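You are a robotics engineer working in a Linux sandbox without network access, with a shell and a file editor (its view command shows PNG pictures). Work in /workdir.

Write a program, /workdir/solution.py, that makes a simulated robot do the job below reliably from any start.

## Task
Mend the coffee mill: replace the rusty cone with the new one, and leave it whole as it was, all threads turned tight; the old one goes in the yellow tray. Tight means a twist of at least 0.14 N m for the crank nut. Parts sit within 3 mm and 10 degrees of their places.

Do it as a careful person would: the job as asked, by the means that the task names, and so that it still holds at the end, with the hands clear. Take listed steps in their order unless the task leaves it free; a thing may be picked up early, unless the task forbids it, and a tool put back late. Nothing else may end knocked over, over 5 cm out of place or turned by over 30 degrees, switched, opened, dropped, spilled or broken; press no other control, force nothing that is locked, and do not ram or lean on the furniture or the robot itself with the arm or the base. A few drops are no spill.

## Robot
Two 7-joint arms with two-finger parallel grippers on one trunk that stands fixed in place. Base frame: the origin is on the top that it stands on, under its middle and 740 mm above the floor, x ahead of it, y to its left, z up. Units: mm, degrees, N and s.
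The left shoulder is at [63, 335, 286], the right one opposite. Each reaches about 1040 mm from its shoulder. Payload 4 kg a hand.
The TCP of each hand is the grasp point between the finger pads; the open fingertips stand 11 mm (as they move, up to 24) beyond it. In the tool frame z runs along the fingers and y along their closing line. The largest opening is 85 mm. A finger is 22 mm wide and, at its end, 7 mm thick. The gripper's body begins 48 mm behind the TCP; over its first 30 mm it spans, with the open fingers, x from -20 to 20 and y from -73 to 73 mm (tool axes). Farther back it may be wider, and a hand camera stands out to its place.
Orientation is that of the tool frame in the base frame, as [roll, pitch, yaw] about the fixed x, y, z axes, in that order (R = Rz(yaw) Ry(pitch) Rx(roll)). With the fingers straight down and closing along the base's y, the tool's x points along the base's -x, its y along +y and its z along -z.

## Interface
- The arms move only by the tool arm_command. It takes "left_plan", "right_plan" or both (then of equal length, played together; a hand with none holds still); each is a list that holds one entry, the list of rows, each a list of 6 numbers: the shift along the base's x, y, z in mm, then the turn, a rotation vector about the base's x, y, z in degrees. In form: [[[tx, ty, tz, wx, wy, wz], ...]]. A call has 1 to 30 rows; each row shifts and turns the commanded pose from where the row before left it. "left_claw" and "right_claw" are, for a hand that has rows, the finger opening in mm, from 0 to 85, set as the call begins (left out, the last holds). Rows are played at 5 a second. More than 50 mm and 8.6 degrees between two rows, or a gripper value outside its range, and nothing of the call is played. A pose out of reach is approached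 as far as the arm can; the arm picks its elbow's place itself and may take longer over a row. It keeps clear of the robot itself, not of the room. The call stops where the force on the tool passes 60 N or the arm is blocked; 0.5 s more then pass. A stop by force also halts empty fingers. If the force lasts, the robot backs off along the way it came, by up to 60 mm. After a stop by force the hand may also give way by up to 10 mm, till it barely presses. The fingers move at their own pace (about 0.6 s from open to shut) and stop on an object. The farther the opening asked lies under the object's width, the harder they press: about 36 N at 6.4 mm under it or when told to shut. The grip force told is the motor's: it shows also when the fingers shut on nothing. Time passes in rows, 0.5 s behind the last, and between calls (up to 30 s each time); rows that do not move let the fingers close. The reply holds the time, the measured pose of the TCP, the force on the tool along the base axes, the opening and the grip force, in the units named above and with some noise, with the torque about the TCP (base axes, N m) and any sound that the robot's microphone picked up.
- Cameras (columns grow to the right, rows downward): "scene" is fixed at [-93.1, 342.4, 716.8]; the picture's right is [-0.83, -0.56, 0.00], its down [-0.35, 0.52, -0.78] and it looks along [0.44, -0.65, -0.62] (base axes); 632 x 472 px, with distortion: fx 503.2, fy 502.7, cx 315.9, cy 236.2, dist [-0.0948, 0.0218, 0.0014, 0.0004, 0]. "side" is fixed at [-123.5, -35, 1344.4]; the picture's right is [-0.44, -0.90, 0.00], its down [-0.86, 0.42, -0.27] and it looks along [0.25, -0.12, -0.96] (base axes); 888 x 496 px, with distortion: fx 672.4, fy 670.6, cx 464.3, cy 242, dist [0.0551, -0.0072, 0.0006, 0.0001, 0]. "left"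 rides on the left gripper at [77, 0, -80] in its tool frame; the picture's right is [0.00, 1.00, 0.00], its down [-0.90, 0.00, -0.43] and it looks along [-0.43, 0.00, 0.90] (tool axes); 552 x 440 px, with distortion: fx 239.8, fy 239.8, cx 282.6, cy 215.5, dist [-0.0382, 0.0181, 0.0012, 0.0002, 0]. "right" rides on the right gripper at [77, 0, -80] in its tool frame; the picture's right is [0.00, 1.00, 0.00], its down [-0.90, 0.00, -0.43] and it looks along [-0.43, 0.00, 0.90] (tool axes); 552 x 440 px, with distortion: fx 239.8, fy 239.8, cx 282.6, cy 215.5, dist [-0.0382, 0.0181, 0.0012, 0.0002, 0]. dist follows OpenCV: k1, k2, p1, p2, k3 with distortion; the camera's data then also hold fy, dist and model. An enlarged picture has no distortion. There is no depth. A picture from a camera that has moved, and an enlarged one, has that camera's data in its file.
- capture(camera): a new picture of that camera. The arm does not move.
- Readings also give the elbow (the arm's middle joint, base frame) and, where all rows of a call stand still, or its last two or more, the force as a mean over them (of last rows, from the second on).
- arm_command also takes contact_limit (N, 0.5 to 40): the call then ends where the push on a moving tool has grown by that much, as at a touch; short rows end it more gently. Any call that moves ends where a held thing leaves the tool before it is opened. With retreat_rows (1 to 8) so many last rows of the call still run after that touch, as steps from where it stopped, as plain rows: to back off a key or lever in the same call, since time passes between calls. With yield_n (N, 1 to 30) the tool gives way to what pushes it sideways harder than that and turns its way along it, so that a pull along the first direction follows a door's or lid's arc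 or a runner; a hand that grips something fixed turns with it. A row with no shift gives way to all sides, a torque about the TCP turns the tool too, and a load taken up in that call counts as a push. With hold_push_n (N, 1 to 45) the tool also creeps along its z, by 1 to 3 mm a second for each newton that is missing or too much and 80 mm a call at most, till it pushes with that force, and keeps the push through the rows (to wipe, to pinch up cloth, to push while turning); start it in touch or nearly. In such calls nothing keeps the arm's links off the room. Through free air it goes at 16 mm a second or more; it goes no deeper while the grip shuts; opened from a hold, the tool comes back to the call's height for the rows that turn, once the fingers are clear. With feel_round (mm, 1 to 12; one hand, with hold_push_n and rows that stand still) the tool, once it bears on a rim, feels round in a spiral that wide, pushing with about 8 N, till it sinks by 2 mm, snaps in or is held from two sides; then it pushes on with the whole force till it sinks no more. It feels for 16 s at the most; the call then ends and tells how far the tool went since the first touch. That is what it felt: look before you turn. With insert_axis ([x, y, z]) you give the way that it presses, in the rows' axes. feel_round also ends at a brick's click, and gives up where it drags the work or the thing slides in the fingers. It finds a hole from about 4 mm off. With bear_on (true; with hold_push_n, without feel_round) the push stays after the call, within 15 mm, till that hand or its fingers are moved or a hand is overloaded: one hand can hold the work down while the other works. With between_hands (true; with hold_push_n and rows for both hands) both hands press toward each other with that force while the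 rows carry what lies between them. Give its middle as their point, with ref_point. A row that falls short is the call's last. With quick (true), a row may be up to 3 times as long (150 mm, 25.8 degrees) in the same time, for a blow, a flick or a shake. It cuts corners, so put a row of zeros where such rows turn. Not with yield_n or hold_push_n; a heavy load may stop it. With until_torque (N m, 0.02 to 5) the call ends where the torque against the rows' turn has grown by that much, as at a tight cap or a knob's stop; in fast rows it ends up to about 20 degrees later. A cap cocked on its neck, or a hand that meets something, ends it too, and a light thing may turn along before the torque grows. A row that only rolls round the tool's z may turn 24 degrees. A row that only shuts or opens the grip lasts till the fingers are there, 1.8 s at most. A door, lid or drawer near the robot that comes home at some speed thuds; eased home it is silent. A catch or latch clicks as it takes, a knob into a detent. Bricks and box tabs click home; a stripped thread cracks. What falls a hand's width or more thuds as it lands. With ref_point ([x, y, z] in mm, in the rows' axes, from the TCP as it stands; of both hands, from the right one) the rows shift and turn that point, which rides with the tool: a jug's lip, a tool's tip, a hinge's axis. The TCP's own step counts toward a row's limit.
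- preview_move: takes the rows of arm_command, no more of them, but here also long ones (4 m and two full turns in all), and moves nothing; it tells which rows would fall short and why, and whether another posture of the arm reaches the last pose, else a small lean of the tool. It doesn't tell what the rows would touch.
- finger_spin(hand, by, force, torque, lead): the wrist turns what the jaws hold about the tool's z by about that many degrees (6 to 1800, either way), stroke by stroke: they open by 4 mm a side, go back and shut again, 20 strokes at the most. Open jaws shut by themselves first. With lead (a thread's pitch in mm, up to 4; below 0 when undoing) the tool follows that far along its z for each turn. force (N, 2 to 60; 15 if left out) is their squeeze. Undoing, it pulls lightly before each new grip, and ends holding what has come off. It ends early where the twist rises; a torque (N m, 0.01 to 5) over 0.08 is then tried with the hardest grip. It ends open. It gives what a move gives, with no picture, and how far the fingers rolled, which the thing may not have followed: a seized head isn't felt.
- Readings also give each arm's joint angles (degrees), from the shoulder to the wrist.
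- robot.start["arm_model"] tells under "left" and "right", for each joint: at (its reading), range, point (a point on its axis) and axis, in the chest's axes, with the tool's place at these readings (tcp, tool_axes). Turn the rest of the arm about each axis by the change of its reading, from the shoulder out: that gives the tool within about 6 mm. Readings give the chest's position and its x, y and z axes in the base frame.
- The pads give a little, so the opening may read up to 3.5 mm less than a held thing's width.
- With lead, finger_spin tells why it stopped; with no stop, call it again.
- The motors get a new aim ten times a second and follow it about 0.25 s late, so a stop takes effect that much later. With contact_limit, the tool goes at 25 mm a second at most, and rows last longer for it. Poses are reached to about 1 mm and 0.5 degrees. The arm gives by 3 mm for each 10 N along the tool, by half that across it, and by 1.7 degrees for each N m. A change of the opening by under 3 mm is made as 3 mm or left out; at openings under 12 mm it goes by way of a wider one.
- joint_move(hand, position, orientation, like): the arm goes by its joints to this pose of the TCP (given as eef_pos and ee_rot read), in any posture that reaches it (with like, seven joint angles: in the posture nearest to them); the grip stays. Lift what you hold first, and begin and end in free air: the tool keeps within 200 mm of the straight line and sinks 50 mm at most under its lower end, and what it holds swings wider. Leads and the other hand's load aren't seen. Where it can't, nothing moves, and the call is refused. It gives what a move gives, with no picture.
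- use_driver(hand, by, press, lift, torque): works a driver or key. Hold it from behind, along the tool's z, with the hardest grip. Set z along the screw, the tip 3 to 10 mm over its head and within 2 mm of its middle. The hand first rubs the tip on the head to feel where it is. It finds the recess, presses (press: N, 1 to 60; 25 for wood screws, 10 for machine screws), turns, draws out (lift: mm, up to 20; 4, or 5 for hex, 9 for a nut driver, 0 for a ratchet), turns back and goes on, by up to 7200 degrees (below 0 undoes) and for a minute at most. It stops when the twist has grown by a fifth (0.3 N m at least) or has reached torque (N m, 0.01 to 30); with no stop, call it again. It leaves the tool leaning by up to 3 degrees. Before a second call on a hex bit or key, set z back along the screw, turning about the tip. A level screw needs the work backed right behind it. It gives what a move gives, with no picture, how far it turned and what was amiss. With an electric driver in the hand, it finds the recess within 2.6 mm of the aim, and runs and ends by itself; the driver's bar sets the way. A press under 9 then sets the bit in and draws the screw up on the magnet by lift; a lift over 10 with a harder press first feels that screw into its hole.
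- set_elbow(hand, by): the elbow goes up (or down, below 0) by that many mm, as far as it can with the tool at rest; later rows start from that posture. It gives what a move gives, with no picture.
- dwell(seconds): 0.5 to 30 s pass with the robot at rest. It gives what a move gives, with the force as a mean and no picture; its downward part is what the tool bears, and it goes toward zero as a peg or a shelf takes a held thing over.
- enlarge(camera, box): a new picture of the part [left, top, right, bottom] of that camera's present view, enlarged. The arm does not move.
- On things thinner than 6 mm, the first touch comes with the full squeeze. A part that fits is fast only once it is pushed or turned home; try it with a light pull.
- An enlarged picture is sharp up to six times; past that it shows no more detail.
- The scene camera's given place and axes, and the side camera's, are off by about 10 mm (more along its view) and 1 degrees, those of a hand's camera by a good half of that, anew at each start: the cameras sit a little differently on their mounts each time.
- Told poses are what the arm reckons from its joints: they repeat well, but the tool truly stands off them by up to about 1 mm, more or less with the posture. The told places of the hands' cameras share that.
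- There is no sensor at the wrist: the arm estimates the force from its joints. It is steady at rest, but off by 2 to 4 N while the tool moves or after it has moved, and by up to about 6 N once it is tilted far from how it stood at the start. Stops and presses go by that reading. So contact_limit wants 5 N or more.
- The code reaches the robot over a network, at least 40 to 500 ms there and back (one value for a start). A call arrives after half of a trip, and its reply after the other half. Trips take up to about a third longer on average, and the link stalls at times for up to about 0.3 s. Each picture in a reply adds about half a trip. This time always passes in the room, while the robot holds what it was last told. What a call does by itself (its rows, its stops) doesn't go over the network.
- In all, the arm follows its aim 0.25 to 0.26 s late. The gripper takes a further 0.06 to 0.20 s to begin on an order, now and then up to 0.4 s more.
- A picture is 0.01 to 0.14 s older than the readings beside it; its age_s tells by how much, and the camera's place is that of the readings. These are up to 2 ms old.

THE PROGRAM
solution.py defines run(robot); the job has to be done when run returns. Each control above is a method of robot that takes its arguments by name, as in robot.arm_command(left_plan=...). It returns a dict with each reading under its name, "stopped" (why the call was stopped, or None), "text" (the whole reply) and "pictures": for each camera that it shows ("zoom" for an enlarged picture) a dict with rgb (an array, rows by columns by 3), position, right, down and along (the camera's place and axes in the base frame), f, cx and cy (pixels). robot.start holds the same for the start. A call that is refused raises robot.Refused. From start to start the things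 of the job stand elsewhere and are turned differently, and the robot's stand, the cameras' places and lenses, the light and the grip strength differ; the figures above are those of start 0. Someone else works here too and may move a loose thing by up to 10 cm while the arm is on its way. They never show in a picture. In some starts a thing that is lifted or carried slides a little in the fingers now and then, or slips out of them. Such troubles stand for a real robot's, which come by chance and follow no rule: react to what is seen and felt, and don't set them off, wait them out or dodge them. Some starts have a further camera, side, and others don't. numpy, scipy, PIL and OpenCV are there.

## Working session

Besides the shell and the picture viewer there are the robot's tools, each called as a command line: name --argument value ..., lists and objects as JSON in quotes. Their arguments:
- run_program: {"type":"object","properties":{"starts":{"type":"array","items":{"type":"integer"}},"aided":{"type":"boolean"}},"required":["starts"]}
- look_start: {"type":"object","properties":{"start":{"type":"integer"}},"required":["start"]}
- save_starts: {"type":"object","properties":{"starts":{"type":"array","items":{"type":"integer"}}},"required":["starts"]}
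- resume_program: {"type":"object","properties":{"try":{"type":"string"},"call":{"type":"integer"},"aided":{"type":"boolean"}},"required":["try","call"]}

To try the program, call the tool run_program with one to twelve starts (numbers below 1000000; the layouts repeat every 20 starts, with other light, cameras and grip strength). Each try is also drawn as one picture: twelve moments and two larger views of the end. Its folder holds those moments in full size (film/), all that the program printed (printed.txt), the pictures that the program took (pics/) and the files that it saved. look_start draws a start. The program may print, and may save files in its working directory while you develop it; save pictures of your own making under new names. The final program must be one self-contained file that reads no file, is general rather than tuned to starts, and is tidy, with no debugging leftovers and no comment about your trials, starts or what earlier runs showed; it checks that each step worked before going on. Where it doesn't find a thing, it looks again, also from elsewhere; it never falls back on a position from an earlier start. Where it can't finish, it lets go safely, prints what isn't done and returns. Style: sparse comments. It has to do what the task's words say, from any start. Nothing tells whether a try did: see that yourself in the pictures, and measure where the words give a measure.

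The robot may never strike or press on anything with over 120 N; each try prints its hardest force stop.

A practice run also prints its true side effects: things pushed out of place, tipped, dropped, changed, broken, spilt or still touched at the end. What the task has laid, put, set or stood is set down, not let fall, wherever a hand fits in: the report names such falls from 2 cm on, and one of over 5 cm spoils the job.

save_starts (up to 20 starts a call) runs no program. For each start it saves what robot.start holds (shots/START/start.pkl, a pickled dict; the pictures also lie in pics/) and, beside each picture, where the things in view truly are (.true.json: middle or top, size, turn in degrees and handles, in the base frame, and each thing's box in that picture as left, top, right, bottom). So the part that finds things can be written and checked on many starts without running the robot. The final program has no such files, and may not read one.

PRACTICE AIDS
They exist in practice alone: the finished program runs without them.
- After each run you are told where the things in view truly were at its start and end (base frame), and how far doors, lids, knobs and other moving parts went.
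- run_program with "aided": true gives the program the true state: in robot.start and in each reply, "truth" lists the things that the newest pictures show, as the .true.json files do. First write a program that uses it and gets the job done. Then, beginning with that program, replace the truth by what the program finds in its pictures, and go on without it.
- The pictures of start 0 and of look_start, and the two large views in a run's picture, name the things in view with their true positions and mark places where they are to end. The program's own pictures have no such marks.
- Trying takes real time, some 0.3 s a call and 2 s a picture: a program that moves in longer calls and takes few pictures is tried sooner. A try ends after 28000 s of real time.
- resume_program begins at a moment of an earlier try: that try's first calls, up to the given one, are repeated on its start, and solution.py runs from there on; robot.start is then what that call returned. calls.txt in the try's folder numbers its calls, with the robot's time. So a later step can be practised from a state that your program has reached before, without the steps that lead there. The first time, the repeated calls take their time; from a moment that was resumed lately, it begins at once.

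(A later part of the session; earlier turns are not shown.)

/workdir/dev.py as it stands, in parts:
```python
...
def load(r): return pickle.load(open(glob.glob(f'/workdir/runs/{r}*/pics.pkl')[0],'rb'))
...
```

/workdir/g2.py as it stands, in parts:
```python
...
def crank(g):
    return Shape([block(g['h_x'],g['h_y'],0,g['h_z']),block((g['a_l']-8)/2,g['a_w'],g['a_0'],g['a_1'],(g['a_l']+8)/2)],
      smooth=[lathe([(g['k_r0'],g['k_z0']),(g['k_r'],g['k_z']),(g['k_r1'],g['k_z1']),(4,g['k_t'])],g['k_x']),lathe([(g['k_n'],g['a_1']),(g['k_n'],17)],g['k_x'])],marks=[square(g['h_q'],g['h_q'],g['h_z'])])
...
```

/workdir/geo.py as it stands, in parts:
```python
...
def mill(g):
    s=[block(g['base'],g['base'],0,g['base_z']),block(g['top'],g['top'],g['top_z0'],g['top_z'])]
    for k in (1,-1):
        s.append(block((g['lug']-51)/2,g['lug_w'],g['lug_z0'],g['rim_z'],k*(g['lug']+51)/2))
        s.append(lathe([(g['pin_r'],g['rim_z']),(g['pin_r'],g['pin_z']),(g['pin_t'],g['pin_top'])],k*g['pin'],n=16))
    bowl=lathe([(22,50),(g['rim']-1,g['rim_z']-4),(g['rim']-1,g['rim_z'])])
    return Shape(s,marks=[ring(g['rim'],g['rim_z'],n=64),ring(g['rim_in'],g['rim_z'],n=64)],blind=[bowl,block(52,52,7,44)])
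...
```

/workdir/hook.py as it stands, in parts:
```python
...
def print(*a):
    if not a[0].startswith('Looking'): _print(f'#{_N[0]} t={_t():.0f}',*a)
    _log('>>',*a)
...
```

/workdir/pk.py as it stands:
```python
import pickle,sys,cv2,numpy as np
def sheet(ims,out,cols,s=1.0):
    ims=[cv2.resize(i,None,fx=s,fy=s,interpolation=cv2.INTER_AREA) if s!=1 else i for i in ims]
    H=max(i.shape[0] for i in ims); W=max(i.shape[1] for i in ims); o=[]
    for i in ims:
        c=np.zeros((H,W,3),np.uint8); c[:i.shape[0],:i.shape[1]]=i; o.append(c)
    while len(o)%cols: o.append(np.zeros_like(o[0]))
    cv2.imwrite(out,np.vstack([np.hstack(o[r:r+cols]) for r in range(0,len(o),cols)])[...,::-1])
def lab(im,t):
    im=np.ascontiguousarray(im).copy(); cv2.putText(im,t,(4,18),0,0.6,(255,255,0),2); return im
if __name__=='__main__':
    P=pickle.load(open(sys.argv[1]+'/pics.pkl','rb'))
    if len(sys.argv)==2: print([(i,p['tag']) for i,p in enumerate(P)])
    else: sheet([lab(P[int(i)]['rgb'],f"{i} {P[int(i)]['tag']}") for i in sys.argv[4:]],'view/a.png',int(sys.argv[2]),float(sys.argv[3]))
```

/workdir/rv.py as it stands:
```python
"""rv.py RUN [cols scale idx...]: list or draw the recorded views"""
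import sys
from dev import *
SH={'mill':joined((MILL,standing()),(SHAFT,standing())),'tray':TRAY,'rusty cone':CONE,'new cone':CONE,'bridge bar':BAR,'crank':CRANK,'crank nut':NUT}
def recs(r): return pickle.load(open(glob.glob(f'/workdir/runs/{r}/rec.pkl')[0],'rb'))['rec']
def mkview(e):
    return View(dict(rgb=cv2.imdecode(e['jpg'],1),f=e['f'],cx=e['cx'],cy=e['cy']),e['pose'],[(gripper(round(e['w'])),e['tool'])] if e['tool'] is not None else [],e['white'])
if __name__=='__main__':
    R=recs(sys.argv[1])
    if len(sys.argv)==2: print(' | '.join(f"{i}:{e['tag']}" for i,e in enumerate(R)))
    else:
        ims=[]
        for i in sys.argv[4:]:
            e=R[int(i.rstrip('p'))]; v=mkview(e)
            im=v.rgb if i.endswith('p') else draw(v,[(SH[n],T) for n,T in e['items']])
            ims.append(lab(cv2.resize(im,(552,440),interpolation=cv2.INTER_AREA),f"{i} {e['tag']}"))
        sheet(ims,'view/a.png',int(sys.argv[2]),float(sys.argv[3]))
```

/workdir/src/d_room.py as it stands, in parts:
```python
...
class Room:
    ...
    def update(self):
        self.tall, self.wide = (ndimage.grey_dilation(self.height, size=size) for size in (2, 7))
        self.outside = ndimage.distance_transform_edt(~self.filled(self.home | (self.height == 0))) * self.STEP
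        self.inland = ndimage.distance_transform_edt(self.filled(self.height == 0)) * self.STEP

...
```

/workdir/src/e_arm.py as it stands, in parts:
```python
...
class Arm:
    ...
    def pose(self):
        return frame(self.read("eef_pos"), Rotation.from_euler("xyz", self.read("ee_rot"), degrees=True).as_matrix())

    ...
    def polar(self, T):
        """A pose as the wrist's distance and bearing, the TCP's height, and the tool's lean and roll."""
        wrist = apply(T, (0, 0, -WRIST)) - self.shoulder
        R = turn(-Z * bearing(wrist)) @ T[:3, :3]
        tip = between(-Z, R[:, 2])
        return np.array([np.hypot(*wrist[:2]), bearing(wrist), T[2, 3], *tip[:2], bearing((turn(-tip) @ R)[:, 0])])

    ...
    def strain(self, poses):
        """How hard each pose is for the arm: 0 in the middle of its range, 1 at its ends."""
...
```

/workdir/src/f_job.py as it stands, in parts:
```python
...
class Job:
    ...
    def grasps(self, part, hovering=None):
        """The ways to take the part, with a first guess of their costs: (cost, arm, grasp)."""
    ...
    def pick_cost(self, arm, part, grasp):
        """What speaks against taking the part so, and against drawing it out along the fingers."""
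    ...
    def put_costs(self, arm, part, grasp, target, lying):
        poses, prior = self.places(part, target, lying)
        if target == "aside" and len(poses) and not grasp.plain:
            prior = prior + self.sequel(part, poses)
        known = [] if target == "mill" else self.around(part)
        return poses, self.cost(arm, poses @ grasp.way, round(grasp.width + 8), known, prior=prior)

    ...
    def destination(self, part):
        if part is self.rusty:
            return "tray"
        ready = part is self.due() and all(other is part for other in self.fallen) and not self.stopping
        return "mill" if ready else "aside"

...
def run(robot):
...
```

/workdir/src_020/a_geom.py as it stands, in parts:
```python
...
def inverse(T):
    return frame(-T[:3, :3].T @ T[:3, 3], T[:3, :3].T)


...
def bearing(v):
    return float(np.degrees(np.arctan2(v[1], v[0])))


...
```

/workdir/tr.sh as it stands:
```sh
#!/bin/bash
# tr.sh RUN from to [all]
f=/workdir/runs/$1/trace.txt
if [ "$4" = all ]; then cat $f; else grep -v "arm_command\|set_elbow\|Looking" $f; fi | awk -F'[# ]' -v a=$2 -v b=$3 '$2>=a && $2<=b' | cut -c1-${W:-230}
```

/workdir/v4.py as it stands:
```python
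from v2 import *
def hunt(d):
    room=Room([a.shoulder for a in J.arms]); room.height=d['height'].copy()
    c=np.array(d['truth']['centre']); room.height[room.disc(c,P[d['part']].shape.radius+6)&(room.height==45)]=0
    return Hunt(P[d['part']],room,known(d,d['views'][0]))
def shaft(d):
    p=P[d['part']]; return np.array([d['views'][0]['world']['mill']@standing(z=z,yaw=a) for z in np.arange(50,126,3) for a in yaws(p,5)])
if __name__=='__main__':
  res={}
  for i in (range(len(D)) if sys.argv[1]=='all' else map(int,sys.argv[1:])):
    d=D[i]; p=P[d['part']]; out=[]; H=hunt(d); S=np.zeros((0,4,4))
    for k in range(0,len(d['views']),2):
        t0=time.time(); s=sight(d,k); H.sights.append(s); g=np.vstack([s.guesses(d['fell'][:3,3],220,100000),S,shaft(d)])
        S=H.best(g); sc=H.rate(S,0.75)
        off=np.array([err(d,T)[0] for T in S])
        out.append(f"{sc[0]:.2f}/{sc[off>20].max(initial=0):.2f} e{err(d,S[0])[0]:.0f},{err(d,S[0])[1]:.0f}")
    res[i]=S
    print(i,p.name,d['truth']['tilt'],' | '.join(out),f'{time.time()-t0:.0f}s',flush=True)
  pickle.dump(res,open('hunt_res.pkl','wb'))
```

```bash
cd /workdir; W=200 ./tr.sh 023_start13 365 720 | head -120
```

```text
#366 t=621 plan bridge bar (283.6,-24.5,-0.0 y-59.9 l0.0) right kind (0, 0, 1) at [-0.4  0.  16. ] w 18 33 picktilt 0 mill (203.8,135.0,83.7 y-32.6 l0.0) puttilt 0
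#368 t=624 FORCED DROP bridge bar (267.9,26.8,116.6 y-51.2 l0.4)
#370 t=627 >> Trouble: the bridge bar slipped out of the fingers.
#379 t=634 hunt bridge bar 0.00 485 (271.1,15.8,36.4 y83.0 l105.5) [279.6  15.9  34. ] TRUE [263.0, 24.0, 9.0] y-89.0 t90
#386 t=657 hunt bridge bar 1.08 485 (271.5,24.2,8.9 y-88.9 l91.2) [262.6  24.    8.7] TRUE [263.0, 24.0, 9.0] y-89.0 t90
#397 t=708 hunt bridge bar 1.04 534 (271.6,24.1,8.8 y91.1 l91.4) [262.7  24.    8.6] TRUE [263.0, 24.0, 9.0] y-89.0 t90
#397 t=708 plan bridge bar (271.6,24.1,9.6 y-88.9 l91.4) right kind (5, 180, 0) at [ 0.   0.  16.1] w 11.6 27 picktilt 1 aside (206.3,-39.4,12.3 y-21.1 l43.3) puttilt 47
#404 t=758 relook bridge bar [6.5000e-01 7.1354e+02] (271.8,24.2,9.5 y-89.0 l91.4) TRUE [263.0, 24.0, 9.0] y-89.0 t90
#404 t=758 plan bridge bar (271.8,24.2,9.5 y-89.0 l91.4) right kind (5, 180, 0) at [ 0.   0.  16.1] w 11.6 27 picktilt 1 aside (206.3,-39.4,12.3 y-21.1 l43.3) puttilt 47
#409 t=765 relook bridge bar [6.3000e-01 7.0934e+02] (271.6,24.2,9.5 y-89.1 l91.3) TRUE [263.0, 24.0, 9.0] y-89.0 t90
#416 t=776 plan bridge bar (271.6,24.2,9.5 y-89.1 l91.3) right kind (5, 180, 0) at [ 0.3 -0.  16.5] w 11.6 27 picktilt 1 aside (244.3,-38.9,12.1 y-1.1 l43.5) puttilt 47
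#421 t=784 hold bridge bar ok=True q=0.62 shift [-0.06  0.86  0.45] turn [ 0.  -0.4  0.2] (244.2,-37.8,45.3 y-1.2 l43.7) TRUE [245.0, -43.0, 52.0] y-1.0 t44
#433 t=803 hunt bridge bar 0.00 534 (244.7,-46.6,8.8 y179.4 l88.3) [244.6 -55.5   9. ] TRUE [245.0, -56.0, 9.0] y-1.0 t90
#440 t=816 hunt bridge bar 1.13 534 (244.5,-47.0,8.1 y-0.7 l88.2) [244.4 -55.9   8.3] TRUE [245.0, -56.0, 9.0] y-1.0 t90
#451 t=850 hunt bridge bar 1.11 542 (244.8,-47.2,7.6 y-0.8 l88.1) [244.6 -56.1   7.9] TRUE [245.0, -56.0, 9.0] y-1.0 t90
#451 t=850 plan bridge bar (244.8,-47.2,9.0 y-0.8 l88.1) right kind (1, 270, 0) at [11.   0.  16.1] w 17.8 33 picktilt 2 aside (265.8,-39.3,7.1 y-19.7 l42.8) puttilt 47
#458 t=887 relook bridge bar [3.8000e-01 6.8801e+02] (244.7,-46.6,9.3 y-0.9 l89.8) TRUE [245.0, -56.0, 9.0] y-1.0 t90
#458 t=887 plan bridge bar (244.7,-46.6,9.3 y-0.9 l89.8) right kind (1, 270, 0) at [11.   0.  16.1] w 17.8 33 picktilt 0 aside (265.8,-39.3,7.1 y-19.7 l42.8) puttilt 47
#461 t=890 relook bridge bar [3.5000e-01 6.8496e+02] (244.7,-46.7,9.2 y-0.9 l89.3) TRUE [245.0, -56.0, 9.0] y-1.0 t90
#469 t=903 plan bridge bar (244.7,-46.7,9.2 y-0.9 l89.3) right kind (1, 270, 0) at [10.5  0.  16.4] w 17.8 33 picktilt 0 aside (265.7,-39.3,7.3 y-19.6 l42.5) puttilt 47
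#474 t=908 hold bridge bar ok=True q=0.59 shift [0.34 0.03 0.3 ] turn [-0.1  0.6  0.1] (265.7,-37.6,41.1 y-19.6 l43.1) TRUE [264.0, -44.0, 48.0] y-20.0 t43
#485 t=920 hunt bridge bar 0.00 543 (266.9,-38.1,-0.1 y160.7 l0.8) [266.8 -38.2   8.8] TRUE [267.0, -38.0, 9.0] y-19.0 t0
#492 t=932 hunt bridge bar 1.19 543 (266.6,-38.6,-1.0 y160.6 l0.3) [266.6 -38.6   7.9] TRUE [267.0, -38.0, 9.0] y-19.0 t0
#503 t=966 hunt bridge bar 1.17 547 (266.7,-38.4,-0.4 y160.6 l0.5) [266.7 -38.4   8.5] TRUE [267.0, -38.0, 9.0] y-19.0 t0
#503 t=966 plan bridge bar (266.7,-38.4,0.3 y-19.4 l0.5) right kind (0, 0, 1) at [ 0.   0.  16.1] w 18 33 picktilt 0 mill (203.8,135.0,83.7 y-32.6 l0.0) puttilt 0
#510 t=1001 relook bridge bar [6.3000e-01 7.3301e+02] (266.6,-38.4,0.3 y-19.3 l0.6) TRUE [267.0, -38.0, 9.0] y-19.0 t0
#510 t=1001 plan bridge bar (266.6,-38.4,0.3 y-19.3 l0.6) right kind (0, 0, 1) at [ 0.   0.  16.1] w 18 33 picktilt 1 mill (203.8,135.0,83.7 y-32.6 l0.0) puttilt 0
#513 t=1004 relook bridge bar [6.0000e-01 7.0789e+02] (266.7,-38.4,0.3 y-19.4 l0.3) TRUE [267.0, -38.0, 9.0] y-19.0 t0
#518 t=1014 plan bridge bar (266.7,-38.4,0.3 y-19.4 l0.3) right kind (0, 0, 1) at [-0.1 -0.  16.7] w 18 33 picktilt 0 mill (203.8,135.0,83.7 y-32.6 l0.0) puttilt 0
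#521 t=1017 examine mill q=0.24 col=0.72 (199.2,144.4,-0.5 y-31.3 l0.0) from (203.8,135.0,-0.3 y-32.6 l0.0) TRUE [200.0, 149.0, 63.0] y-28.0 t0
#521 t=1017 >> Trouble: the mill was not where it had been.
#529 t=1021 examine mill q=0.60 col=0.90 (199.3,147.8,-0.5 y152.1 l0.0) from (200.2,145.8,0.0 y150.0 l0.0) TRUE [200.0, 149.0, 63.0] y-28.0 t0
#529 t=1021 plan bridge bar (266.7,-38.4,0.3 y-19.4 l0.3) right kind (0, 0, 1) at [-0.1 -0.  16.7] w 18 33 picktilt 0 mill (199.3,147.8,83.5 y-27.9 l0.0) puttilt 0
#532 t=1028 examine mill q=0.65 col=0.94 (199.5,148.8,-0.4 y-27.9 l0.0) from (199.3,147.8,-0.5 y-27.9 l0.0) TRUE [200.0, 149.0, 63.0] y-28.0 t0
#534 t=1030 hold bridge bar ok=True q=0.62 shift [ 0.19 -0.02  0.77] turn [ 0.  -0.2  0.1] (198.9,148.4,136.5 y-28.2 l0.2) TRUE [200.0, 149.0, 146.0] y-28.0 t0
#541 t=1040 examine bridge bar q=0.62 col=0.92 (199.5,149.2,83.6 y-27.7 l0.0) from (199.5,148.8,83.6 y-27.9 l0.0) TRUE [200.0, 149.0, 93.0] y-28.0 t0
#541 t=1040 plan crank (355.8,131.9,9.2 y78.5 l77.6) right kind (4, 50, 1) at [ 0.   0.  15.9] w 24.8 40 picktilt 28 aside (293.2,-53.6,2.2 y139.9 l13.4) puttilt 37
#545 t=1050 relook crank [  0.55 528.77] (355.8,131.6,9.5 y78.6 l76.4) TRUE [345.0, 175.0, 12.0] y78.0 t77
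#545 t=1050 plan crank (355.8,131.6,9.5 y78.6 l76.4) right kind (4, 50, 1) at [ 0.   0.  15.9] w 24.8 40 picktilt 27 aside (293.2,-53.6,2.2 y139.9 l13.4) puttilt 37
#549 t=1054 relook crank [  0.54 529.67] (355.8,132.0,9.3 y78.7 l76.0) TRUE [345.0, 175.0, 12.0] y78.0 t77
#554 t=1064 plan crank (355.8,132.0,9.3 y78.7 l76.0) right kind (4, 50, 1) at [-0.5 -0.  15.9] w 24.8 40 picktilt 26 aside (293.2,-53.7,2.2 y139.9 l13.3) puttilt 37
#559 t=1070 hold crank ok=True q=0.51 shift [-0.19  0.04 -0.18] turn [-0.3  0.  -0.5] (293.9,-53.7,37.4 y140.6 l13.4) TRUE [260.0, -32.0, 56.0] y139.0 t14
#570 t=1082 hunt crank 0.00 547 (293.5,-54.6,0.6 y142.0 l2.1) [261.8 -29.4  19.1] TRUE [262.0, -30.0, 19.0] y142.0 t2
#577 t=1094 hunt crank 1.05 547 (293.4,-54.8,0.0 y142.3 l2.8) [261.2 -29.8  18. ] TRUE [262.0, -30.0, 19.0] y142.0 t2
#588 t=1127 hunt crank 1.01 547 (293.6,-54.8,0.1 y142.3 l2.8) [261.4 -29.8  18. ] TRUE [262.0, -30.0, 19.0] y142.0 t2
#588 t=1127 plan crank (293.6,-54.8,0.5 y142.3 l2.8) right kind (0, 0, 0) at [ 0.   0.  16.1] w 18 33 picktilt 3 aside (360.0,173.4,0.5 y120.0 l3.0) puttilt 3
#595 t=1163 relook crank [  0.52 320.1 ] (293.3,-54.7,0.5 y142.1 l3.0) TRUE [262.0, -30.0, 19.0] y142.0 t2
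#595 t=1163 plan crank (293.3,-54.7,0.5 y142.1 l3.0) right kind (0, 0, 0) at [ 0.   0.  16.1] w 18 33 picktilt 3 aside (360.0,173.4,0.5 y120.0 l3.0) puttilt 3
#598 t=1167 relook crank [  0.51 317.13] (293.2,-54.5,0.5 y142.2 l3.1) TRUE [262.0, -30.0, 19.0] y142.0 t2
#603 t=1176 plan crank (293.2,-54.5,0.5 y142.2 l3.1) right kind (0, 0, 0) at [-0.6  0.  16.3] w 18 33 picktilt 3 aside (360.0,173.4,0.5 y120.0 l3.0) puttilt 3
#608 t=1182 hold crank ok=True q=0.70 shift [ 0.06 -0.08  0.07] turn [0.  0.  0.2] (359.1,173.8,34.6 y120.0 l2.8) TRUE [340.0, 209.0, 53.0] y120.0 t2
#613 t=1190 examine crank q=0.56 col=0.93 (360.0,174.5,0.5 y120.0 l3.0) from (360.0,173.4,0.5 y120.0 l3.0) TRUE [341.0, 209.0, 19.0] y120.0 t2
#613 t=1190 plan crank (360.0,174.5,0.5 y120.0 l3.0) right kind (0, 0, 0) at [ 0.   0.  16.1] w 18 33 picktilt 3 aside (360.0,173.4,0.5 y120.0 l3.0) puttilt 3
#616 t=1192 examine crank q=0.55 col=0.93 (359.8,174.2,0.5 y120.0 l3.0) from (360.0,174.5,0.5 y120.0 l3.0) TRUE [341.0, 209.0, 19.0] y120.0 t2
#616 t=1192 plan crank (359.8,174.2,0.5 y120.0 l3.0) right kind (0, 0, 0) at [ 0.   0.  16.1] w 18 33 picktilt 3 aside (360.0,173.4,0.5 y120.0 l3.0) puttilt 3
#621 t=1198 examine crank q=0.58 col=0.93 (359.9,174.3,0.5 y120.0 l3.0) from (359.8,174.2,0.5 y120.0 l3.0) TRUE [341.0, 209.0, 19.0] y120.0 t2
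#627 t=1206 plan crank (359.9,174.3,0.5 y120.0 l3.0) right kind (0, 0, 0) at [ 0.5  0.  16.2] w 18 33 picktilt 3 aside (360.0,173.4,0.5 y120.0 l3.0) puttilt 3
#632 t=1209 hold crank ok=True q=0.72 shift [ 0.08 -0.07  0.13] turn [ 0.  -0.1 -0. ] (360.1,173.2,35.8 y120.0 l3.2) TRUE [341.0, 208.0, 54.0] y120.0 t2
#637 t=1217 examine crank q=0.51 col=0.93 (360.4,173.3,0.5 y120.1 l3.0) from (360.0,173.4,0.5 y120.0 l3.0) TRUE [341.0, 208.0, 19.0] y120.0 t2
#637 t=1217 plan crank (360.4,173.3,0.5 y120.1 l3.0) right kind (0, 0, 0) at [ 0.   0.  16.1] w 18 33 picktilt 3 aside (360.0,173.4,0.5 y120.0 l3.0) puttilt 3
#640 t=1219 examine crank q=0.54 col=0.93 (360.6,173.2,0.5 y120.1 l3.0) from (360.4,173.3,0.5 y120.1 l3.0) TRUE [341.0, 208.0, 19.0] y120.0 t2
#640 t=1219 plan crank (360.6,173.2,0.5 y120.1 l3.0) right kind (0, 0, 0) at [ 0.   0.  16.1] w 18 33 picktilt 3 aside (360.0,173.4,0.5 y120.0 l3.0) puttilt 3
#644 t=1224 examine crank q=0.56 col=0.93 (360.6,173.4,0.5 y120.0 l3.0) from (360.6,173.2,0.5 y120.1 l3.0) TRUE [341.0, 208.0, 19.0] y120.0 t2
#649 t=1231 plan crank (360.6,173.4,0.5 y120.0 l3.0) right kind (0, 0, 0) at [ 0.4 -0.  16.2] w 18 33 picktilt 3 aside (360.0,173.4,0.5 y120.0 l3.0) puttilt 3
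#654 t=1234 hold crank ok=True q=0.70 shift [-0.01 -0.08  0.01] turn [ 0.   0.  -0.2] (359.8,173.7,35.5 y120.2 l3.2) TRUE [340.0, 208.0, 54.0] y120.0 t2
#659 t=1242 examine crank q=0.56 col=0.93 (360.3,173.5,0.5 y119.9 l3.0) from (360.0,173.4,0.5 y120.0 l3.0) TRUE [341.0, 209.0, 19.0] y120.0 t2
#659 t=1242 plan crank (360.3,173.5,0.5 y119.9 l3.0) right kind (0, 0, 0) at [ 0.   0.  16.1] w 18 33 picktilt 3 aside (360.0,173.4,0.5 y120.0 l3.0) puttilt 3
#662 t=1244 examine crank q=0.54 col=0.93 (360.1,173.5,0.5 y119.9 l3.0) from (360.3,173.5,0.5 y119.9 l3.0) TRUE [341.0, 209.0, 19.0] y120.0 t2
#662 t=1244 plan crank (360.1,173.5,0.5 y119.9 l3.0) right kind (0, 0, 0) at [ 0.   0.  16.1] w 18 33 picktilt 3 aside (360.0,173.4,0.5 y120.0 l3.0) puttilt 3
#666 t=1248 examine crank q=0.60 col=0.93 (360.1,173.3,0.5 y119.8 l3.0) from (360.1,173.5,0.5 y119.9 l3.0) TRUE [341.0, 209.0, 19.0] y120.0 t2
#670 t=1255 plan crank (360.1,173.3,0.5 y119.8 l3.0) right kind (0, 0, 0) at [ 0.1  0.  16.2] w 18 33 picktilt 3 aside (360.0,173.4,0.5 y120.0 l3.0) puttilt 3
#675 t=1258 hold crank ok=True q=0.72 shift [-0.01 -0.09 -0.01] turn [-0.  -0.1 -0.3] (360.2,173.1,36.0 y120.1 l3.1) TRUE [341.0, 208.0, 54.0] y120.0 t2
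#680 t=1266 examine crank q=0.54 col=0.93 (360.5,173.3,0.5 y119.7 l3.0) from (360.0,173.4,0.5 y120.0 l3.0) TRUE [341.0, 208.0, 19.0] y119.0 t2
#680 t=1266 plan crank (360.5,173.3,0.5 y119.7 l3.0) right kind (0, 0, 0) at [ 0.   0.  16.1] w 18 33 picktilt 3 aside (360.0,173.4,0.5 y120.0 l3.0) puttilt 3
#683 t=1269 examine crank q=0.56 col=0.93 (360.5,173.1,0.5 y119.6 l3.0) from (360.5,173.3,0.5 y119.7 l3.0) TRUE [341.0, 208.0, 19.0] y119.0 t2
#683 t=1269 plan crank (360.5,173.1,0.5 y119.6 l3.0) right kind (0, 0, 0) at [ 0.   0.  16.1] w 18 33 picktilt 3 aside (360.0,173.4,0.5 y120.0 l3.0) puttilt 3
#686 t=1272 examine crank q=0.59 col=0.93 (360.9,173.7,0.5 y119.5 l3.0) from (360.5,173.1,0.5 y119.6 l3.0) TRUE [341.0, 208.0, 19.0] y119.0 t2
#690 t=1279 plan crank (360.9,173.7,0.5 y119.5 l3.0) right kind (0, 0, 0) at [ 0.  -0.  16.3] w 18 33 picktilt 3 aside (360.0,173.4,0.5 y120.0 l3.0) puttilt 3
#695 t=1282 hold crank ok=True q=0.71 shift [ 0.04 -0.07  0.06] turn [-0.  -0.  -0.6] (360.0,173.2,36.3 y120.6 l3.1) TRUE [340.0, 208.0, 54.0] y120.0 t2
#700 t=1290 examine crank q=0.55 col=0.93 (360.0,172.8,0.5 y120.1 l3.0) from (360.0,173.4,0.5 y120.0 l3.0) TRUE [341.0, 208.0, 19.0] y120.0 t2
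#700 t=1290 plan crank (360.0,172.8,0.5 y120.1 l3.0) right kind (0, 0, 0) at [ 0.   0.  16.1] w 18 33 picktilt 3 aside (360.0,173.4,0.5 y120.0 l3.0) puttilt 3
#703 t=1292 examine crank q=0.54 col=0.93 (360.0,172.8,0.5 y120.0 l3.0) from (360.0,172.8,0.5 y120.1 l3.0) TRUE [341.0, 208.0, 19.0] y120.0 t2
#703 t=1292 plan crank (360.0,172.8,0.5 y120.0 l3.0) right kind (0, 0, 0) at [ 0.   0.  16.1] w 18 33 picktilt 3 aside (360.0,173.4,0.5 y120.0 l3.0) puttilt 3
#708 t=1298 examine crank q=0.60 col=0.93 (360.1,172.9,0.5 y120.0 l3.0) from (360.0,172.8,0.5 y120.0 l3.0) TRUE [341.0, 208.0, 19.0] y120.0 t2
#712 t=1304 plan crank (360.1,172.9,0.5 y120.0 l3.0) right kind (0, 0, 0) at [ 0.5  0.  15.7] w 18 33 picktilt 3 aside (360.0,173.4,0.5 y120.0 l3.0) puttilt 3
#717 t=1307 hold crank ok=True q=0.69 shift [-0.02 -0.06 -0.01] turn [ 0.  -0.  -0.2] (359.7,173.8,36.0 y120.2 l3.2) TRUE [340.0, 208.0, 54.0] y120.0 t2
```

```bash
cd /workdir; python - <<'E'
import pickle,numpy as np
r=pickle.load(open('runs/023_start13/rec.pkl','rb'))
last=None
for x in r['rec']:
    t=x['truth'].get('coffee mill')
    if t:
        k=(tuple(t.get('centre',t.get('top'))),t['yaw'])
        if k!=last: print(x['tag'],k); last=k
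print(r['rec'][-1]['truth'].keys())
for n,t in r['rec'][-1]['truth'].items(): print(n,t.get('centre'),t.get('size'),t['yaw'])
E
cat w1.py | head -50
```

```text
14 all ((204.0, 135.0, 63.0), -33.0)
433 all hunt 0.00 ((200.0, 149.0, 63.0), -28.0)
dict_keys(['coffee mill', 'new cone', 'bridge bar', 'mill crank', 'crank nut', 'rusty cone', 'scrap', 'fondue lid', 'splash guard', 'yellow fondue fork', 'white fondue fork', 'leaflet', 'blue fondue fork', 'green fondue fork', 'fork rest', 'fondue pot', 'yellow tray'])
coffee mill [200.0, 149.0, 63.0] [134.0, 130.0, 125.0] -28.0
new cone [199.0, 149.0, 67.0] [34.0, 34.0, 33.0] -106.0
bridge bar [200.0, 149.0, 93.0] [134.0, 18.0, 18.0] -28.0
mill crank [341.0, 208.0, 19.0] [97.0, 25.0, 40.0] 120.0
crank nut [304.0, 35.0, 10.0] [27.0, 27.0, 20.0] 38.0
rusty cone [222.0, -158.0, 21.0] [34.0, 34.0, 33.0] 19.0
scrap None [94.0, 79.0] -95.0
fondue lid [447.0, 292.0, 15.0] [72.0, 72.0, 29.0] -90.0
splash guard [572.0, 262.0, 12.0] [112.0, 112.0, 24.0] -90.0
yellow fondue fork [426.0, 449.0, 15.0] [12.0, 12.0, 157.0] 0.0
white fondue fork [462.0, 449.0, 15.0] [12.0, 12.0, 157.0] 0.0
leaflet [472.0, -55.0, 133.0] [420.0, 193.0, 265.0] -106.0
blue fondue fork [498.0, 449.0, 15.0] [12.0, 12.0, 157.0] 0.0
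green fondue fork [534.0, 449.0, 15.0] [12.0, 12.0, 157.0] 0.0
fork rest [482.0, 442.0, 6.0] [120.0, 135.0, 12.0] -90.0
fondue pot [652.0, 397.0, 28.0] [106.0, 140.0, 56.0] -90.0
yellow tray [222.0, -157.0, 11.0] [100.0, 85.0, 22.0] -95.0
from v4 import *
res=pickle.load(open('hunt_res.pkl','rb'))
def setup(i):
    d=D[i]; e=d['views'][0]; p=P[d['part']]
    J.room=hunt(d).room; J.room.update()
    for n,T in e['world'].items(): P[n].pose=T if T is not None else standing(2000,0,0); P[n].views=[]
    for n,T in d['seats'].items(): P[n].seat=T
    J.crank.home=J.crank.seat; J.mounted=[P[n] for n in e['mounted'] if P[n] is not p]; J.fallen={p:np.inf}; J.barred=[]; p.tried=[]
    J.arm=min(J.arms,key=lambda arm: abs(np.linalg.norm((J.mill.pose[:3,3]-arm.shoulder)[:2])-470))
    J.found(p,res[i],[1]); return p
def dump(p,n=14):
    opts=[]
    for cost,arm,grasp in J.grasps(p):
        opts+=[(cost+last,cost,last,grasp.kind,arm,grasp,lying) for last,lying in releases(p,grasp,1.0)]
    opts.sort(key=lambda o:o[0])
    for tot,cost,last,kind,arm,grasp,lying in opts[:n]:
        pc=J.pick_cost(arm,p,grasp); poses,prior=J.places(p,'aside',lying); sq=J.sequel(p,poses)
        c=J.cost(arm,poses@grasp.way,round(grasp.width+8),J.around(p),prior=prior+sq); i=c.argmin()
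        print(f'    {tot:.0f} g{cost:.0f} rel{last:.0f} pick{pc:.0f} put{c.min():.0f}(pr{prior[i]:.0f} sq{sq[i]:.0f})',kind,arm.name[0],f't{180-lean(p.pose@grasp.way):.0f}>{180-lean(lying@grasp.way):.0f} l{lean(lying):.0f}', 'strain',arm.strain((p.pose@grasp.way)[None]).round(2))
def show(p):
    t0=time.time()
    try: r=J.plan(p)
    except Beyond: return 'BEYOND',None
    g=r.grasp; end=p.ends[COMPASS.query(-r.pose[2,:3])[1]]
    gap=clearance(apply(p.pose@g.way,hand_points(g.opening,True)),J.around(p),10).min()
    return f"{r.arm.name[0]}{'*' if r.arm is J.arm else ''} p{g.kind[0]} at{(apply(inverse(g.way),g.middle)-Z*23).round()[[0,2]].astype(int).tolist()} +{g.opening-g.width:.0f} gap{gap:.0f} t{180-lean(p.pose@g.way):.0f}>{180-lean(r.pose@g.way):.0f} {r.target[0]} l{lean(r.pose):.0f}>{np.degrees(np.arccos(-end[2])):.0f} z{apply(r.pose,p.hull)[:,2].min():.0f} {time.time()-t0:.0f}s",(r,end)
if __name__=='__main__':
  for i in (range(len(D)) if sys.argv[1]=='all' else [int(a.rstrip('d')) for a in sys.argv[1:]]):
    p=setup(i); out=[]
    for k in range(7):
        if f'{i}d' in sys.argv: print('  state',p.pose[:3,3].round(),round(lean(p.pose)),round(bearing(p.pose[:,2]))); dump(p,8)
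        s,r=show(p); out.append(s)
        if r is None:
            if not J.mounted: break
            top=J.mounted.pop(); top.pose=standing(2000,0,0); out[-1]='off '+top.name[-4:]; continue
        r,end=r
        if r.target!='aside' or end[2]<-0.99: break
        if p in J.mounted: J.mounted.remove(p)
        p.tried.append((r.grasp.kind,lean(p.pose)))
        T=frame(r.pose[:3,3],turn(between(r.pose[:3,:3]@end,-Z))@r.pose[:3,:3]); T[2,3]-=apply(T,p.hull)[:,2].min(); p.pose=T
    print(i,p.name[-5:],D[i]['truth']['tilt'],'M' if p in J.mounted else '',' | '.join(out),flush=True)
```

```bash
cd /workdir; W=260 ./tr.sh 023_start13 408 434 all; python - <<'E'
import pickle,numpy as np
r=pickle.load(open('runs/023_start13/rec.pkl','rb'))
for x in r['rec']:
    n=int(x['tag'].split()[0])
    if 400<n<440: print(x['tag'],x['truth']['coffee mill']['centre'])
E
```

```text
#408 t=764    arm_command right {'right_plan': 1} [264.7, -4.1, 53.3] [178.5, -0.4, 90.8] F [-0.5, 0.4, -0.8] M -0.2 w 27.7 el [227.9, -164.1, 634.0] q7 10.8  []
#409 t=765 relook bridge bar [6.3000e-01 7.0934e+02] (271.6,24.2,9.5 y-89.1 l91.3) TRUE [263.0, 24.0, 9.0] y-89.0 t90
#410 t=765    arm_command right {'right_plan': 1} [265.0, -3.8, 53.6] [178.9, -0.2, 90.8] F [-0.1, 0.5, -0.7] M -0.25 w 27.7 el [230.0, -164.2, 633.2] q7 11.3  []
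#411 t=766    arm_command right {'right_plan': 7, 'contact_limit': 10} [265.1, -4.3, 25.2] [178.9, -0.1, 90.8] F [-2.1, 0.6, 1.1] M -0.11 w 27.7 el [239.0, -141.9, 616.9] q7 9.5  []
#412 t=769    arm_command right {'right_plan': 1} [265.0, -4.2, 25.5] [178.9, -0.2, 90.8] F [-2.0, 0.6, 1.1] M -0.11 w 27.7 el [239.0, -141.9, 616.9] q7 9.4  []
#413 t=770    arm_command right {'right_plan': 1} [266.7, -4.4, 25.7] [178.9, -0.2, 90.8] F [-1.6, 1.7, 1.6] M -0.18 w 27.7 el [240.1, -143.0, 616.9] q7 9.6  []
#414 t=771    arm_command right {'right_plan': 1} [265.1, -4.3, 25.3] [178.9, -0.2, 90.8] F [-1.2, -0.1, -0.2] M -0.13 w 27.7 el [238.9, -142.1, 617.1] q7 9.4  []
#415 t=772    arm_command right {'right_plan': 1, 'right_claw': 0.0} [265.1, -4.3, 25.7] [178.9, -0.2, 90.8] F [-0.7, -0.6, 0.6] M -0.17 w 13.9 el [239.0, -143.0, 616.8] q7 9.5  []
#416 t=773    arm_command right {'right_plan': 14, 'contact_limit': 14} [263.7, -4.3, 80.2] [178.9, -0.1, 90.8] F [-1.2, 0.2, -2.3] M -0.29 w 13.9 el [221.2, -183.0, 645.8] q7 13.0  []
#416 t=776 plan bridge bar (271.6,24.2,9.5 y-89.1 l91.3) right kind (5, 180, 0) at [ 0.3 -0.  16.5] w 11.6 27 picktilt 1 aside (244.3,-38.9,12.1 y-1.1 l43.5) puttilt 47
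#418 t=776    arm_command right {'right_plan': 22} [271.9, -30.7, 99.0] [-133.5, 2.6, 178.8] F [-1.0, -1.2, -3.2] M -0.06 w 13.9 el [294.1, -55.0, 502.0] q7 83.5  []
#420 t=782    arm_command right {'right_plan': 2} [271.8, -30.6, 63.2] [-133.5, 2.7, 178.7] F [-1.2, -1.1, -3.7] M -0.14 w 13.9 el [299.0, -43.1, 480.2] q7 82.4  []
#421 t=784 hold bridge bar ok=True q=0.62 shift [-0.06  0.86  0.45] turn [ 0.  -0.4  0.2] (244.2,-37.8,45.3 y-1.2 l43.7) TRUE [245.0, -43.0, 52.0] y-1.0 t44
#422 t=784    arm_command right {'right_plan': 1} [272.5, -31.1, 59.6] [-133.2, 2.3, 178.7] F [-1.3, -0.4, -3.0] M -0.18 w 13.9 el [301.1, -42.1, 475.9] q7 82.7  []
#423 t=787    arm_command right {'right_plan': 8, 'contact_limit': 6} [271.9, -31.2, 29.0] [-133.2, 2.3, 178.8] F [-0.6, -0.2, -3.7] M -0.06 w 13.9 el [304.0, -32.1, 455.2] q7 82.0  []
#424 t=789    arm_command right {'right_plan': 1, 'right_claw': 20.0} [271.9, -31.2, 29.0] [-133.2, 2.3, 178.8] F [-0.1, -0.9, -2.7] M -0.24 w 20.1 el [304.1, -32.1, 456.0] q7 82.0  []
#425 t=791    arm_command right {'right_plan': 8} [272.5, -12.6, 29.8] [-133.9, 2.1, 178.5] F [1.1, -4.9, -1.2] M -0.35 w 20.1 el [299.9, -25.9, 450.0] q7 83.0  []
#426 t=793    arm_command right {'right_plan': 14} [271.4, 33.8, 70.8] [-130.9, 2.5, 178.5] F [2.5, -7.9, -16.0] M -0.41 w 19.5 el [275.0, -0.9, 435.9] q7 87.2  []
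#426 t=797 >> Looking for the bridge bar.
#428 t=797    arm_command right {'right_plan': 27, 'right_claw': 85.0} [258.6, -12.5, 151.7] [177.7, -0.2, 60.6] F [-1.2, -0.6, -0.2] M -0.11 w 85.1 el [164.8, -219.1, 678.0] q7 -8.7  []
#433 t=803 hunt bridge bar 0.00 534 (244.7,-46.6,8.8 y179.4 l88.3) [244.6 -55.5   9. ] TRUE [245.0, -56.0, 9.0] y-1.0 t90
404 relook [204.0, 135.0, 63.0]
409 relook [204.0, 135.0, 63.0]
419 all [204.0, 135.0, 63.0]
421 hold True [204.0, 135.0, 63.0]
433 all hunt 0.00 [200.0, 149.0, 63.0]
```

```bash
cd /workdir; cat v4.py | head -40; cat dev.py
```

```text
from v2 import *
def hunt(d):
    room=Room([a.shoulder for a in J.arms]); room.height=d['height'].copy()
    c=np.array(d['truth']['centre']); room.height[room.disc(c,P[d['part']].shape.radius+6)&(room.height==45)]=0
    return Hunt(P[d['part']],room,known(d,d['views'][0]))
def shaft(d):
    p=P[d['part']]; return np.array([d['views'][0]['world']['mill']@standing(z=z,yaw=a) for z in np.arange(50,126,3) for a in yaws(p,5)])
if __name__=='__main__':
  res={}
  for i in (range(len(D)) if sys.argv[1]=='all' else map(int,sys.argv[1:])):
    d=D[i]; p=P[d['part']]; out=[]; H=hunt(d); S=np.zeros((0,4,4))
    for k in range(0,len(d['views']),2):
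        t0=time.time(); s=sight(d,k); H.sights.append(s); g=np.vstack([s.guesses(d['fell'][:3,3],220,100000),S,shaft(d)])
        S=H.best(g); sc=H.rate(S,0.75)
        off=np.array([err(d,T)[0] for T in S])
        out.append(f"{sc[0]:.2f}/{sc[off>20].max(initial=0):.2f} e{err(d,S[0])[0]:.0f},{err(d,S[0])[1]:.0f}")
    res[i]=S
    print(i,p.name,d['truth']['tilt'],' | '.join(out),f'{time.time()-t0:.0f}s',flush=True)
  pickle.dump(res,open('hunt_res.pkl','wb'))
import pickle, numpy as np, cv2, json, glob, sys, time, os
for f in sorted(glob.glob('/workdir/src/*.py')): exec(compile(open(f).read(),f,'exec'))
from pk import sheet, lab
def toolpose(p):
    s=p['state'];h=p['hand']; return frame(s[h+'_eef_pos'],Rotation.from_euler('xyz',s[h+'_ee_rot'],degrees=True).as_matrix())
def told(p):
    U,_,V=np.linalg.svd(np.c_[p['right'],p['down'],p['along']]); return frame(p['position'],U@V)
def load(r): return pickle.load(open(glob.glob(f'/workdir/runs/{r}*/pics.pkl')[0],'rb'))
def draw(view,items,up=1,screens=()):
    im=cv2.resize(view.rgb,None,fx=up,fy=up,interpolation=cv2.INTER_CUBIC) if up!=1 else view.rgb.copy()
    for k,(shape,T) in enumerate(items):
        _,px,_=view.edges(shape,T,[i for j,i in enumerate(items) if j!=k]+list(screens),spacing=4/up)
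        for u in px: im[int(round((u[1]+.5)*up-.5)),int(round((u[0]+.5)*up-.5))]=[(0,255,0),(0,255,255),(255,0,255),(255,255,0),(80,80,255)][k%5]
    return im
```

```bash
cd /workdir; head -30 v2.py; head -20 v1.py; ls shots | head -30
```

```text
from rv import *
class RB: start=pickle.load(open(glob.glob('shots/*/start.pkl')[0],'rb'))
J=Job(RB); P={t.name:t for t in J.things}
D=pickle.load(open('drops_all.pkl','rb'))
def known(d,e):
    return [(P[n].body,T) for n,T in e['world'].items() if T is not None and n!=d['part']]
def sight(d,k):
    e=d['views'][k]; v=mkview(e)
    return Sight(v,P[d['part']],known(d,e),v.stencil(pieces(*v.screens[0]),grow=round(v.f/80)),np.any([v.stencil(pieces(P[n].shape,T),3)&v.coloured(P[n]) for n,T in e['world'].items() if T is not None and n not in (d['part'],'mill')],0))
def err(d,T):
    p=P[d['part']]; t=d['truth']; return np.linalg.norm(apply(T,p.shape.middle)-t['centre']), lean(T)-t['tilt']
if __name__=='__main__':
  if len(sys.argv)==1:
    for p in J.things[3:]:
        l=np.round([lean(T) for T in p.rests[:100]]); print(p.name,dict(zip(*[a.tolist() for a in np.unique(l,return_counts=True)])),round(lean(p.rest),1),p.rest[2,3].round(2))
  else:
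   for i in (range(len(D)) if sys.argv[1]=='all' else map(int,sys.argv[1:])):
    d=D[i]; p=P[d['part']]; out=[]
    for k in range(0,len(d['views']),2):
        t0=time.time(); s=sight(d,k); g=s.guesses(d['fell'][:3,3],220,150000)
        if not len(g): out.append('none'); continue
        b=1.5 if p.round else 2.5
        seeds=distinct(p,g,s.rate(g,b),40)
        S,sc=climb([s],seeds,(4,4,3,3,2,2,1.5,1.5))
        S=distinct(p,S,sc,40); sc=s.rate(S,0.75)
        ray=unit(np.array(d['truth']['centre'])-s.view.eye)
        off=np.array([np.linalg.norm(np.cross(apply(T,p.shape.middle)-s.view.eye,ray)) for T in S])
        ok=np.flatnonzero(off<7); r=ok[0] if len(ok) else -1
        out.append(f"n{len(g)//1000}k r{r} {sc[r]:.2f}/{sc[off>15].max(initial=0):.2f} e{err(d,S[r])[0]:.0f},{err(d,S[r])[1]:.0f} {time.time()-t0:.0f}s")
    print(i,p.name,d['truth']['tilt'],' | '.join(out),flush=True)
from rv import *
D=pickle.load(open('drops_all.pkl','rb'))
ims=[]
for i,k in [(3,1),(3,3),(11,1),(11,3),(11,5),(24,1),(24,3),(32,3)]:
    v=mkview(D[i]['views'][k]); ims.append(lab(cv2.resize(v.rgb,(552,440),interpolation=cv2.INTER_AREA),f'{i} {k} f{v.f:.0f}'))
sheet(ims,'view/a.png',4,0.75)
0
1
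10
11
12
13
14
15
16
17
18
19
2
3
4
5
6
7
8
9
```

```bash
cd /workdir; cat rv.py | head -20; cat > st.py <<'E'
# state(run, call) -> Job in the recorded state
from rv import *
def state(run,call):
    s=int(run.split('start')[1])%20
    class RB: start=pickle.load(open(f'shots/{s}/start.pkl','rb'))
    J=Job(RB); P={t.name:t for t in J.things}
    r=pickle.load(open(f'runs/{run}/rec.pkl','rb'))
    e=[x for x in r['rec'] if int(x['tag'].split()[0])<=call][-1]
    J.room.height=r['height'].copy(); J.room.update()
    for n,T in e['world'].items(): P[n].pose=T
    J.mounted=[P[n] for n in e['mounted']]
    e0=[x for x in r['rec'] if 'crank' in x['mounted']]
    e0=[x for x in e0 if 'crank nut' in x['mounted']][-1] if 0 else next(x for x in e0[::-1] if 'rusty cone' in x['mounted'])
    J.crank.home=J.crank.seat=inverse(e0['world']['mill'])@e0['world']['crank']
    J.arm=min(J.arms,key=lambda arm: abs(np.linalg.norm((e0['world']['mill'][:3,3]-arm.shoulder)[:2])-470))
    J.studied=True
    return J,P,r
E
cat > /tmp/a.py <<'E'
from st import *
J,P,r=state('023_start13',613)
p=J.crank
print(J.arm.name,[m.name for m in J.mounted],J.destination(p),bearing(p.home[:,0]),bearing(J.mill.pose[:,0]))
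for cost,arm,g in J.grasps(p):
    if g.plain and arm is J.arm:
        poses,c=J.put_costs(arm,p,g,'mill',None)
        T=poses@g.way
        print(g.kind,cost,J.pick_cost(arm,p,g),c,arm.strain(T),arm.polar(T[0]).round())
E
PYTHONPATH=. python /tmp/a.py
```

```text
"""rv.py RUN [cols scale idx...]: list or draw the recorded views"""
import sys
from dev import *
SH={'mill':joined((MILL,standing()),(SHAFT,standing())),'tray':TRAY,'rusty cone':CONE,'new cone':CONE,'bridge bar':BAR,'crank':CRANK,'crank nut':NUT}
def recs(r): return pickle.load(open(glob.glob(f'/workdir/runs/{r}/rec.pkl')[0],'rb'))['rec']
def mkview(e):
    return View(dict(rgb=cv2.imdecode(e['jpg'],1),f=e['f'],cx=e['cx'],cy=e['cy']),e['pose'],[(gripper(round(e['w'])),e['tool'])] if e['tool'] is not None else [],e['white'])
if __name__=='__main__':
    R=recs(sys.argv[1])
    if len(sys.argv)==2: print(' | '.join(f"{i}:{e['tag']}" for i,e in enumerate(R)))
    else:
        ims=[]
        for i in sys.argv[4:]:
            e=R[int(i.rstrip('p'))]; v=mkview(e)
            im=v.rgb if i.endswith('p') else draw(v,[(SH[n],T) for n,T in e['items']])
            ims.append(lab(cv2.resize(im,(552,440),interpolation=cv2.INTER_AREA),f"{i} {e['tag']}"))
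        sheet(ims,'view/a.png',int(sys.argv[2]),float(sys.argv[3]))Traceback (most recent call last):
  File "/tmp/a.py", line 1, in <module>
    from st import *
  File "/workdir/st.py", line 2, in <module>
    from rv import *
  File "/workdir/rv.py", line 3, in <module>
    from dev import *
  File "/workdir/dev.py", line 1, in <module>
    import pickle, numpy as np, cv2, json, glob, sys, time, os
ModuleNotFoundError: No module named 'cv2'
```

```bash
cd /workdir; echo $PYTHONPATH; PYTHONPATH=.:$PYTHONPATH python /tmp/a.py
```

```text
right ['new cone', 'bridge bar'] mill -90.1095183778751 -27.868109803564007
(0, 0, 0) 1.7320809434371904 2.3262783526888273 [1026.24504188] [1.37937523] [499.  74. 127.   0.  -0. 168.]
```

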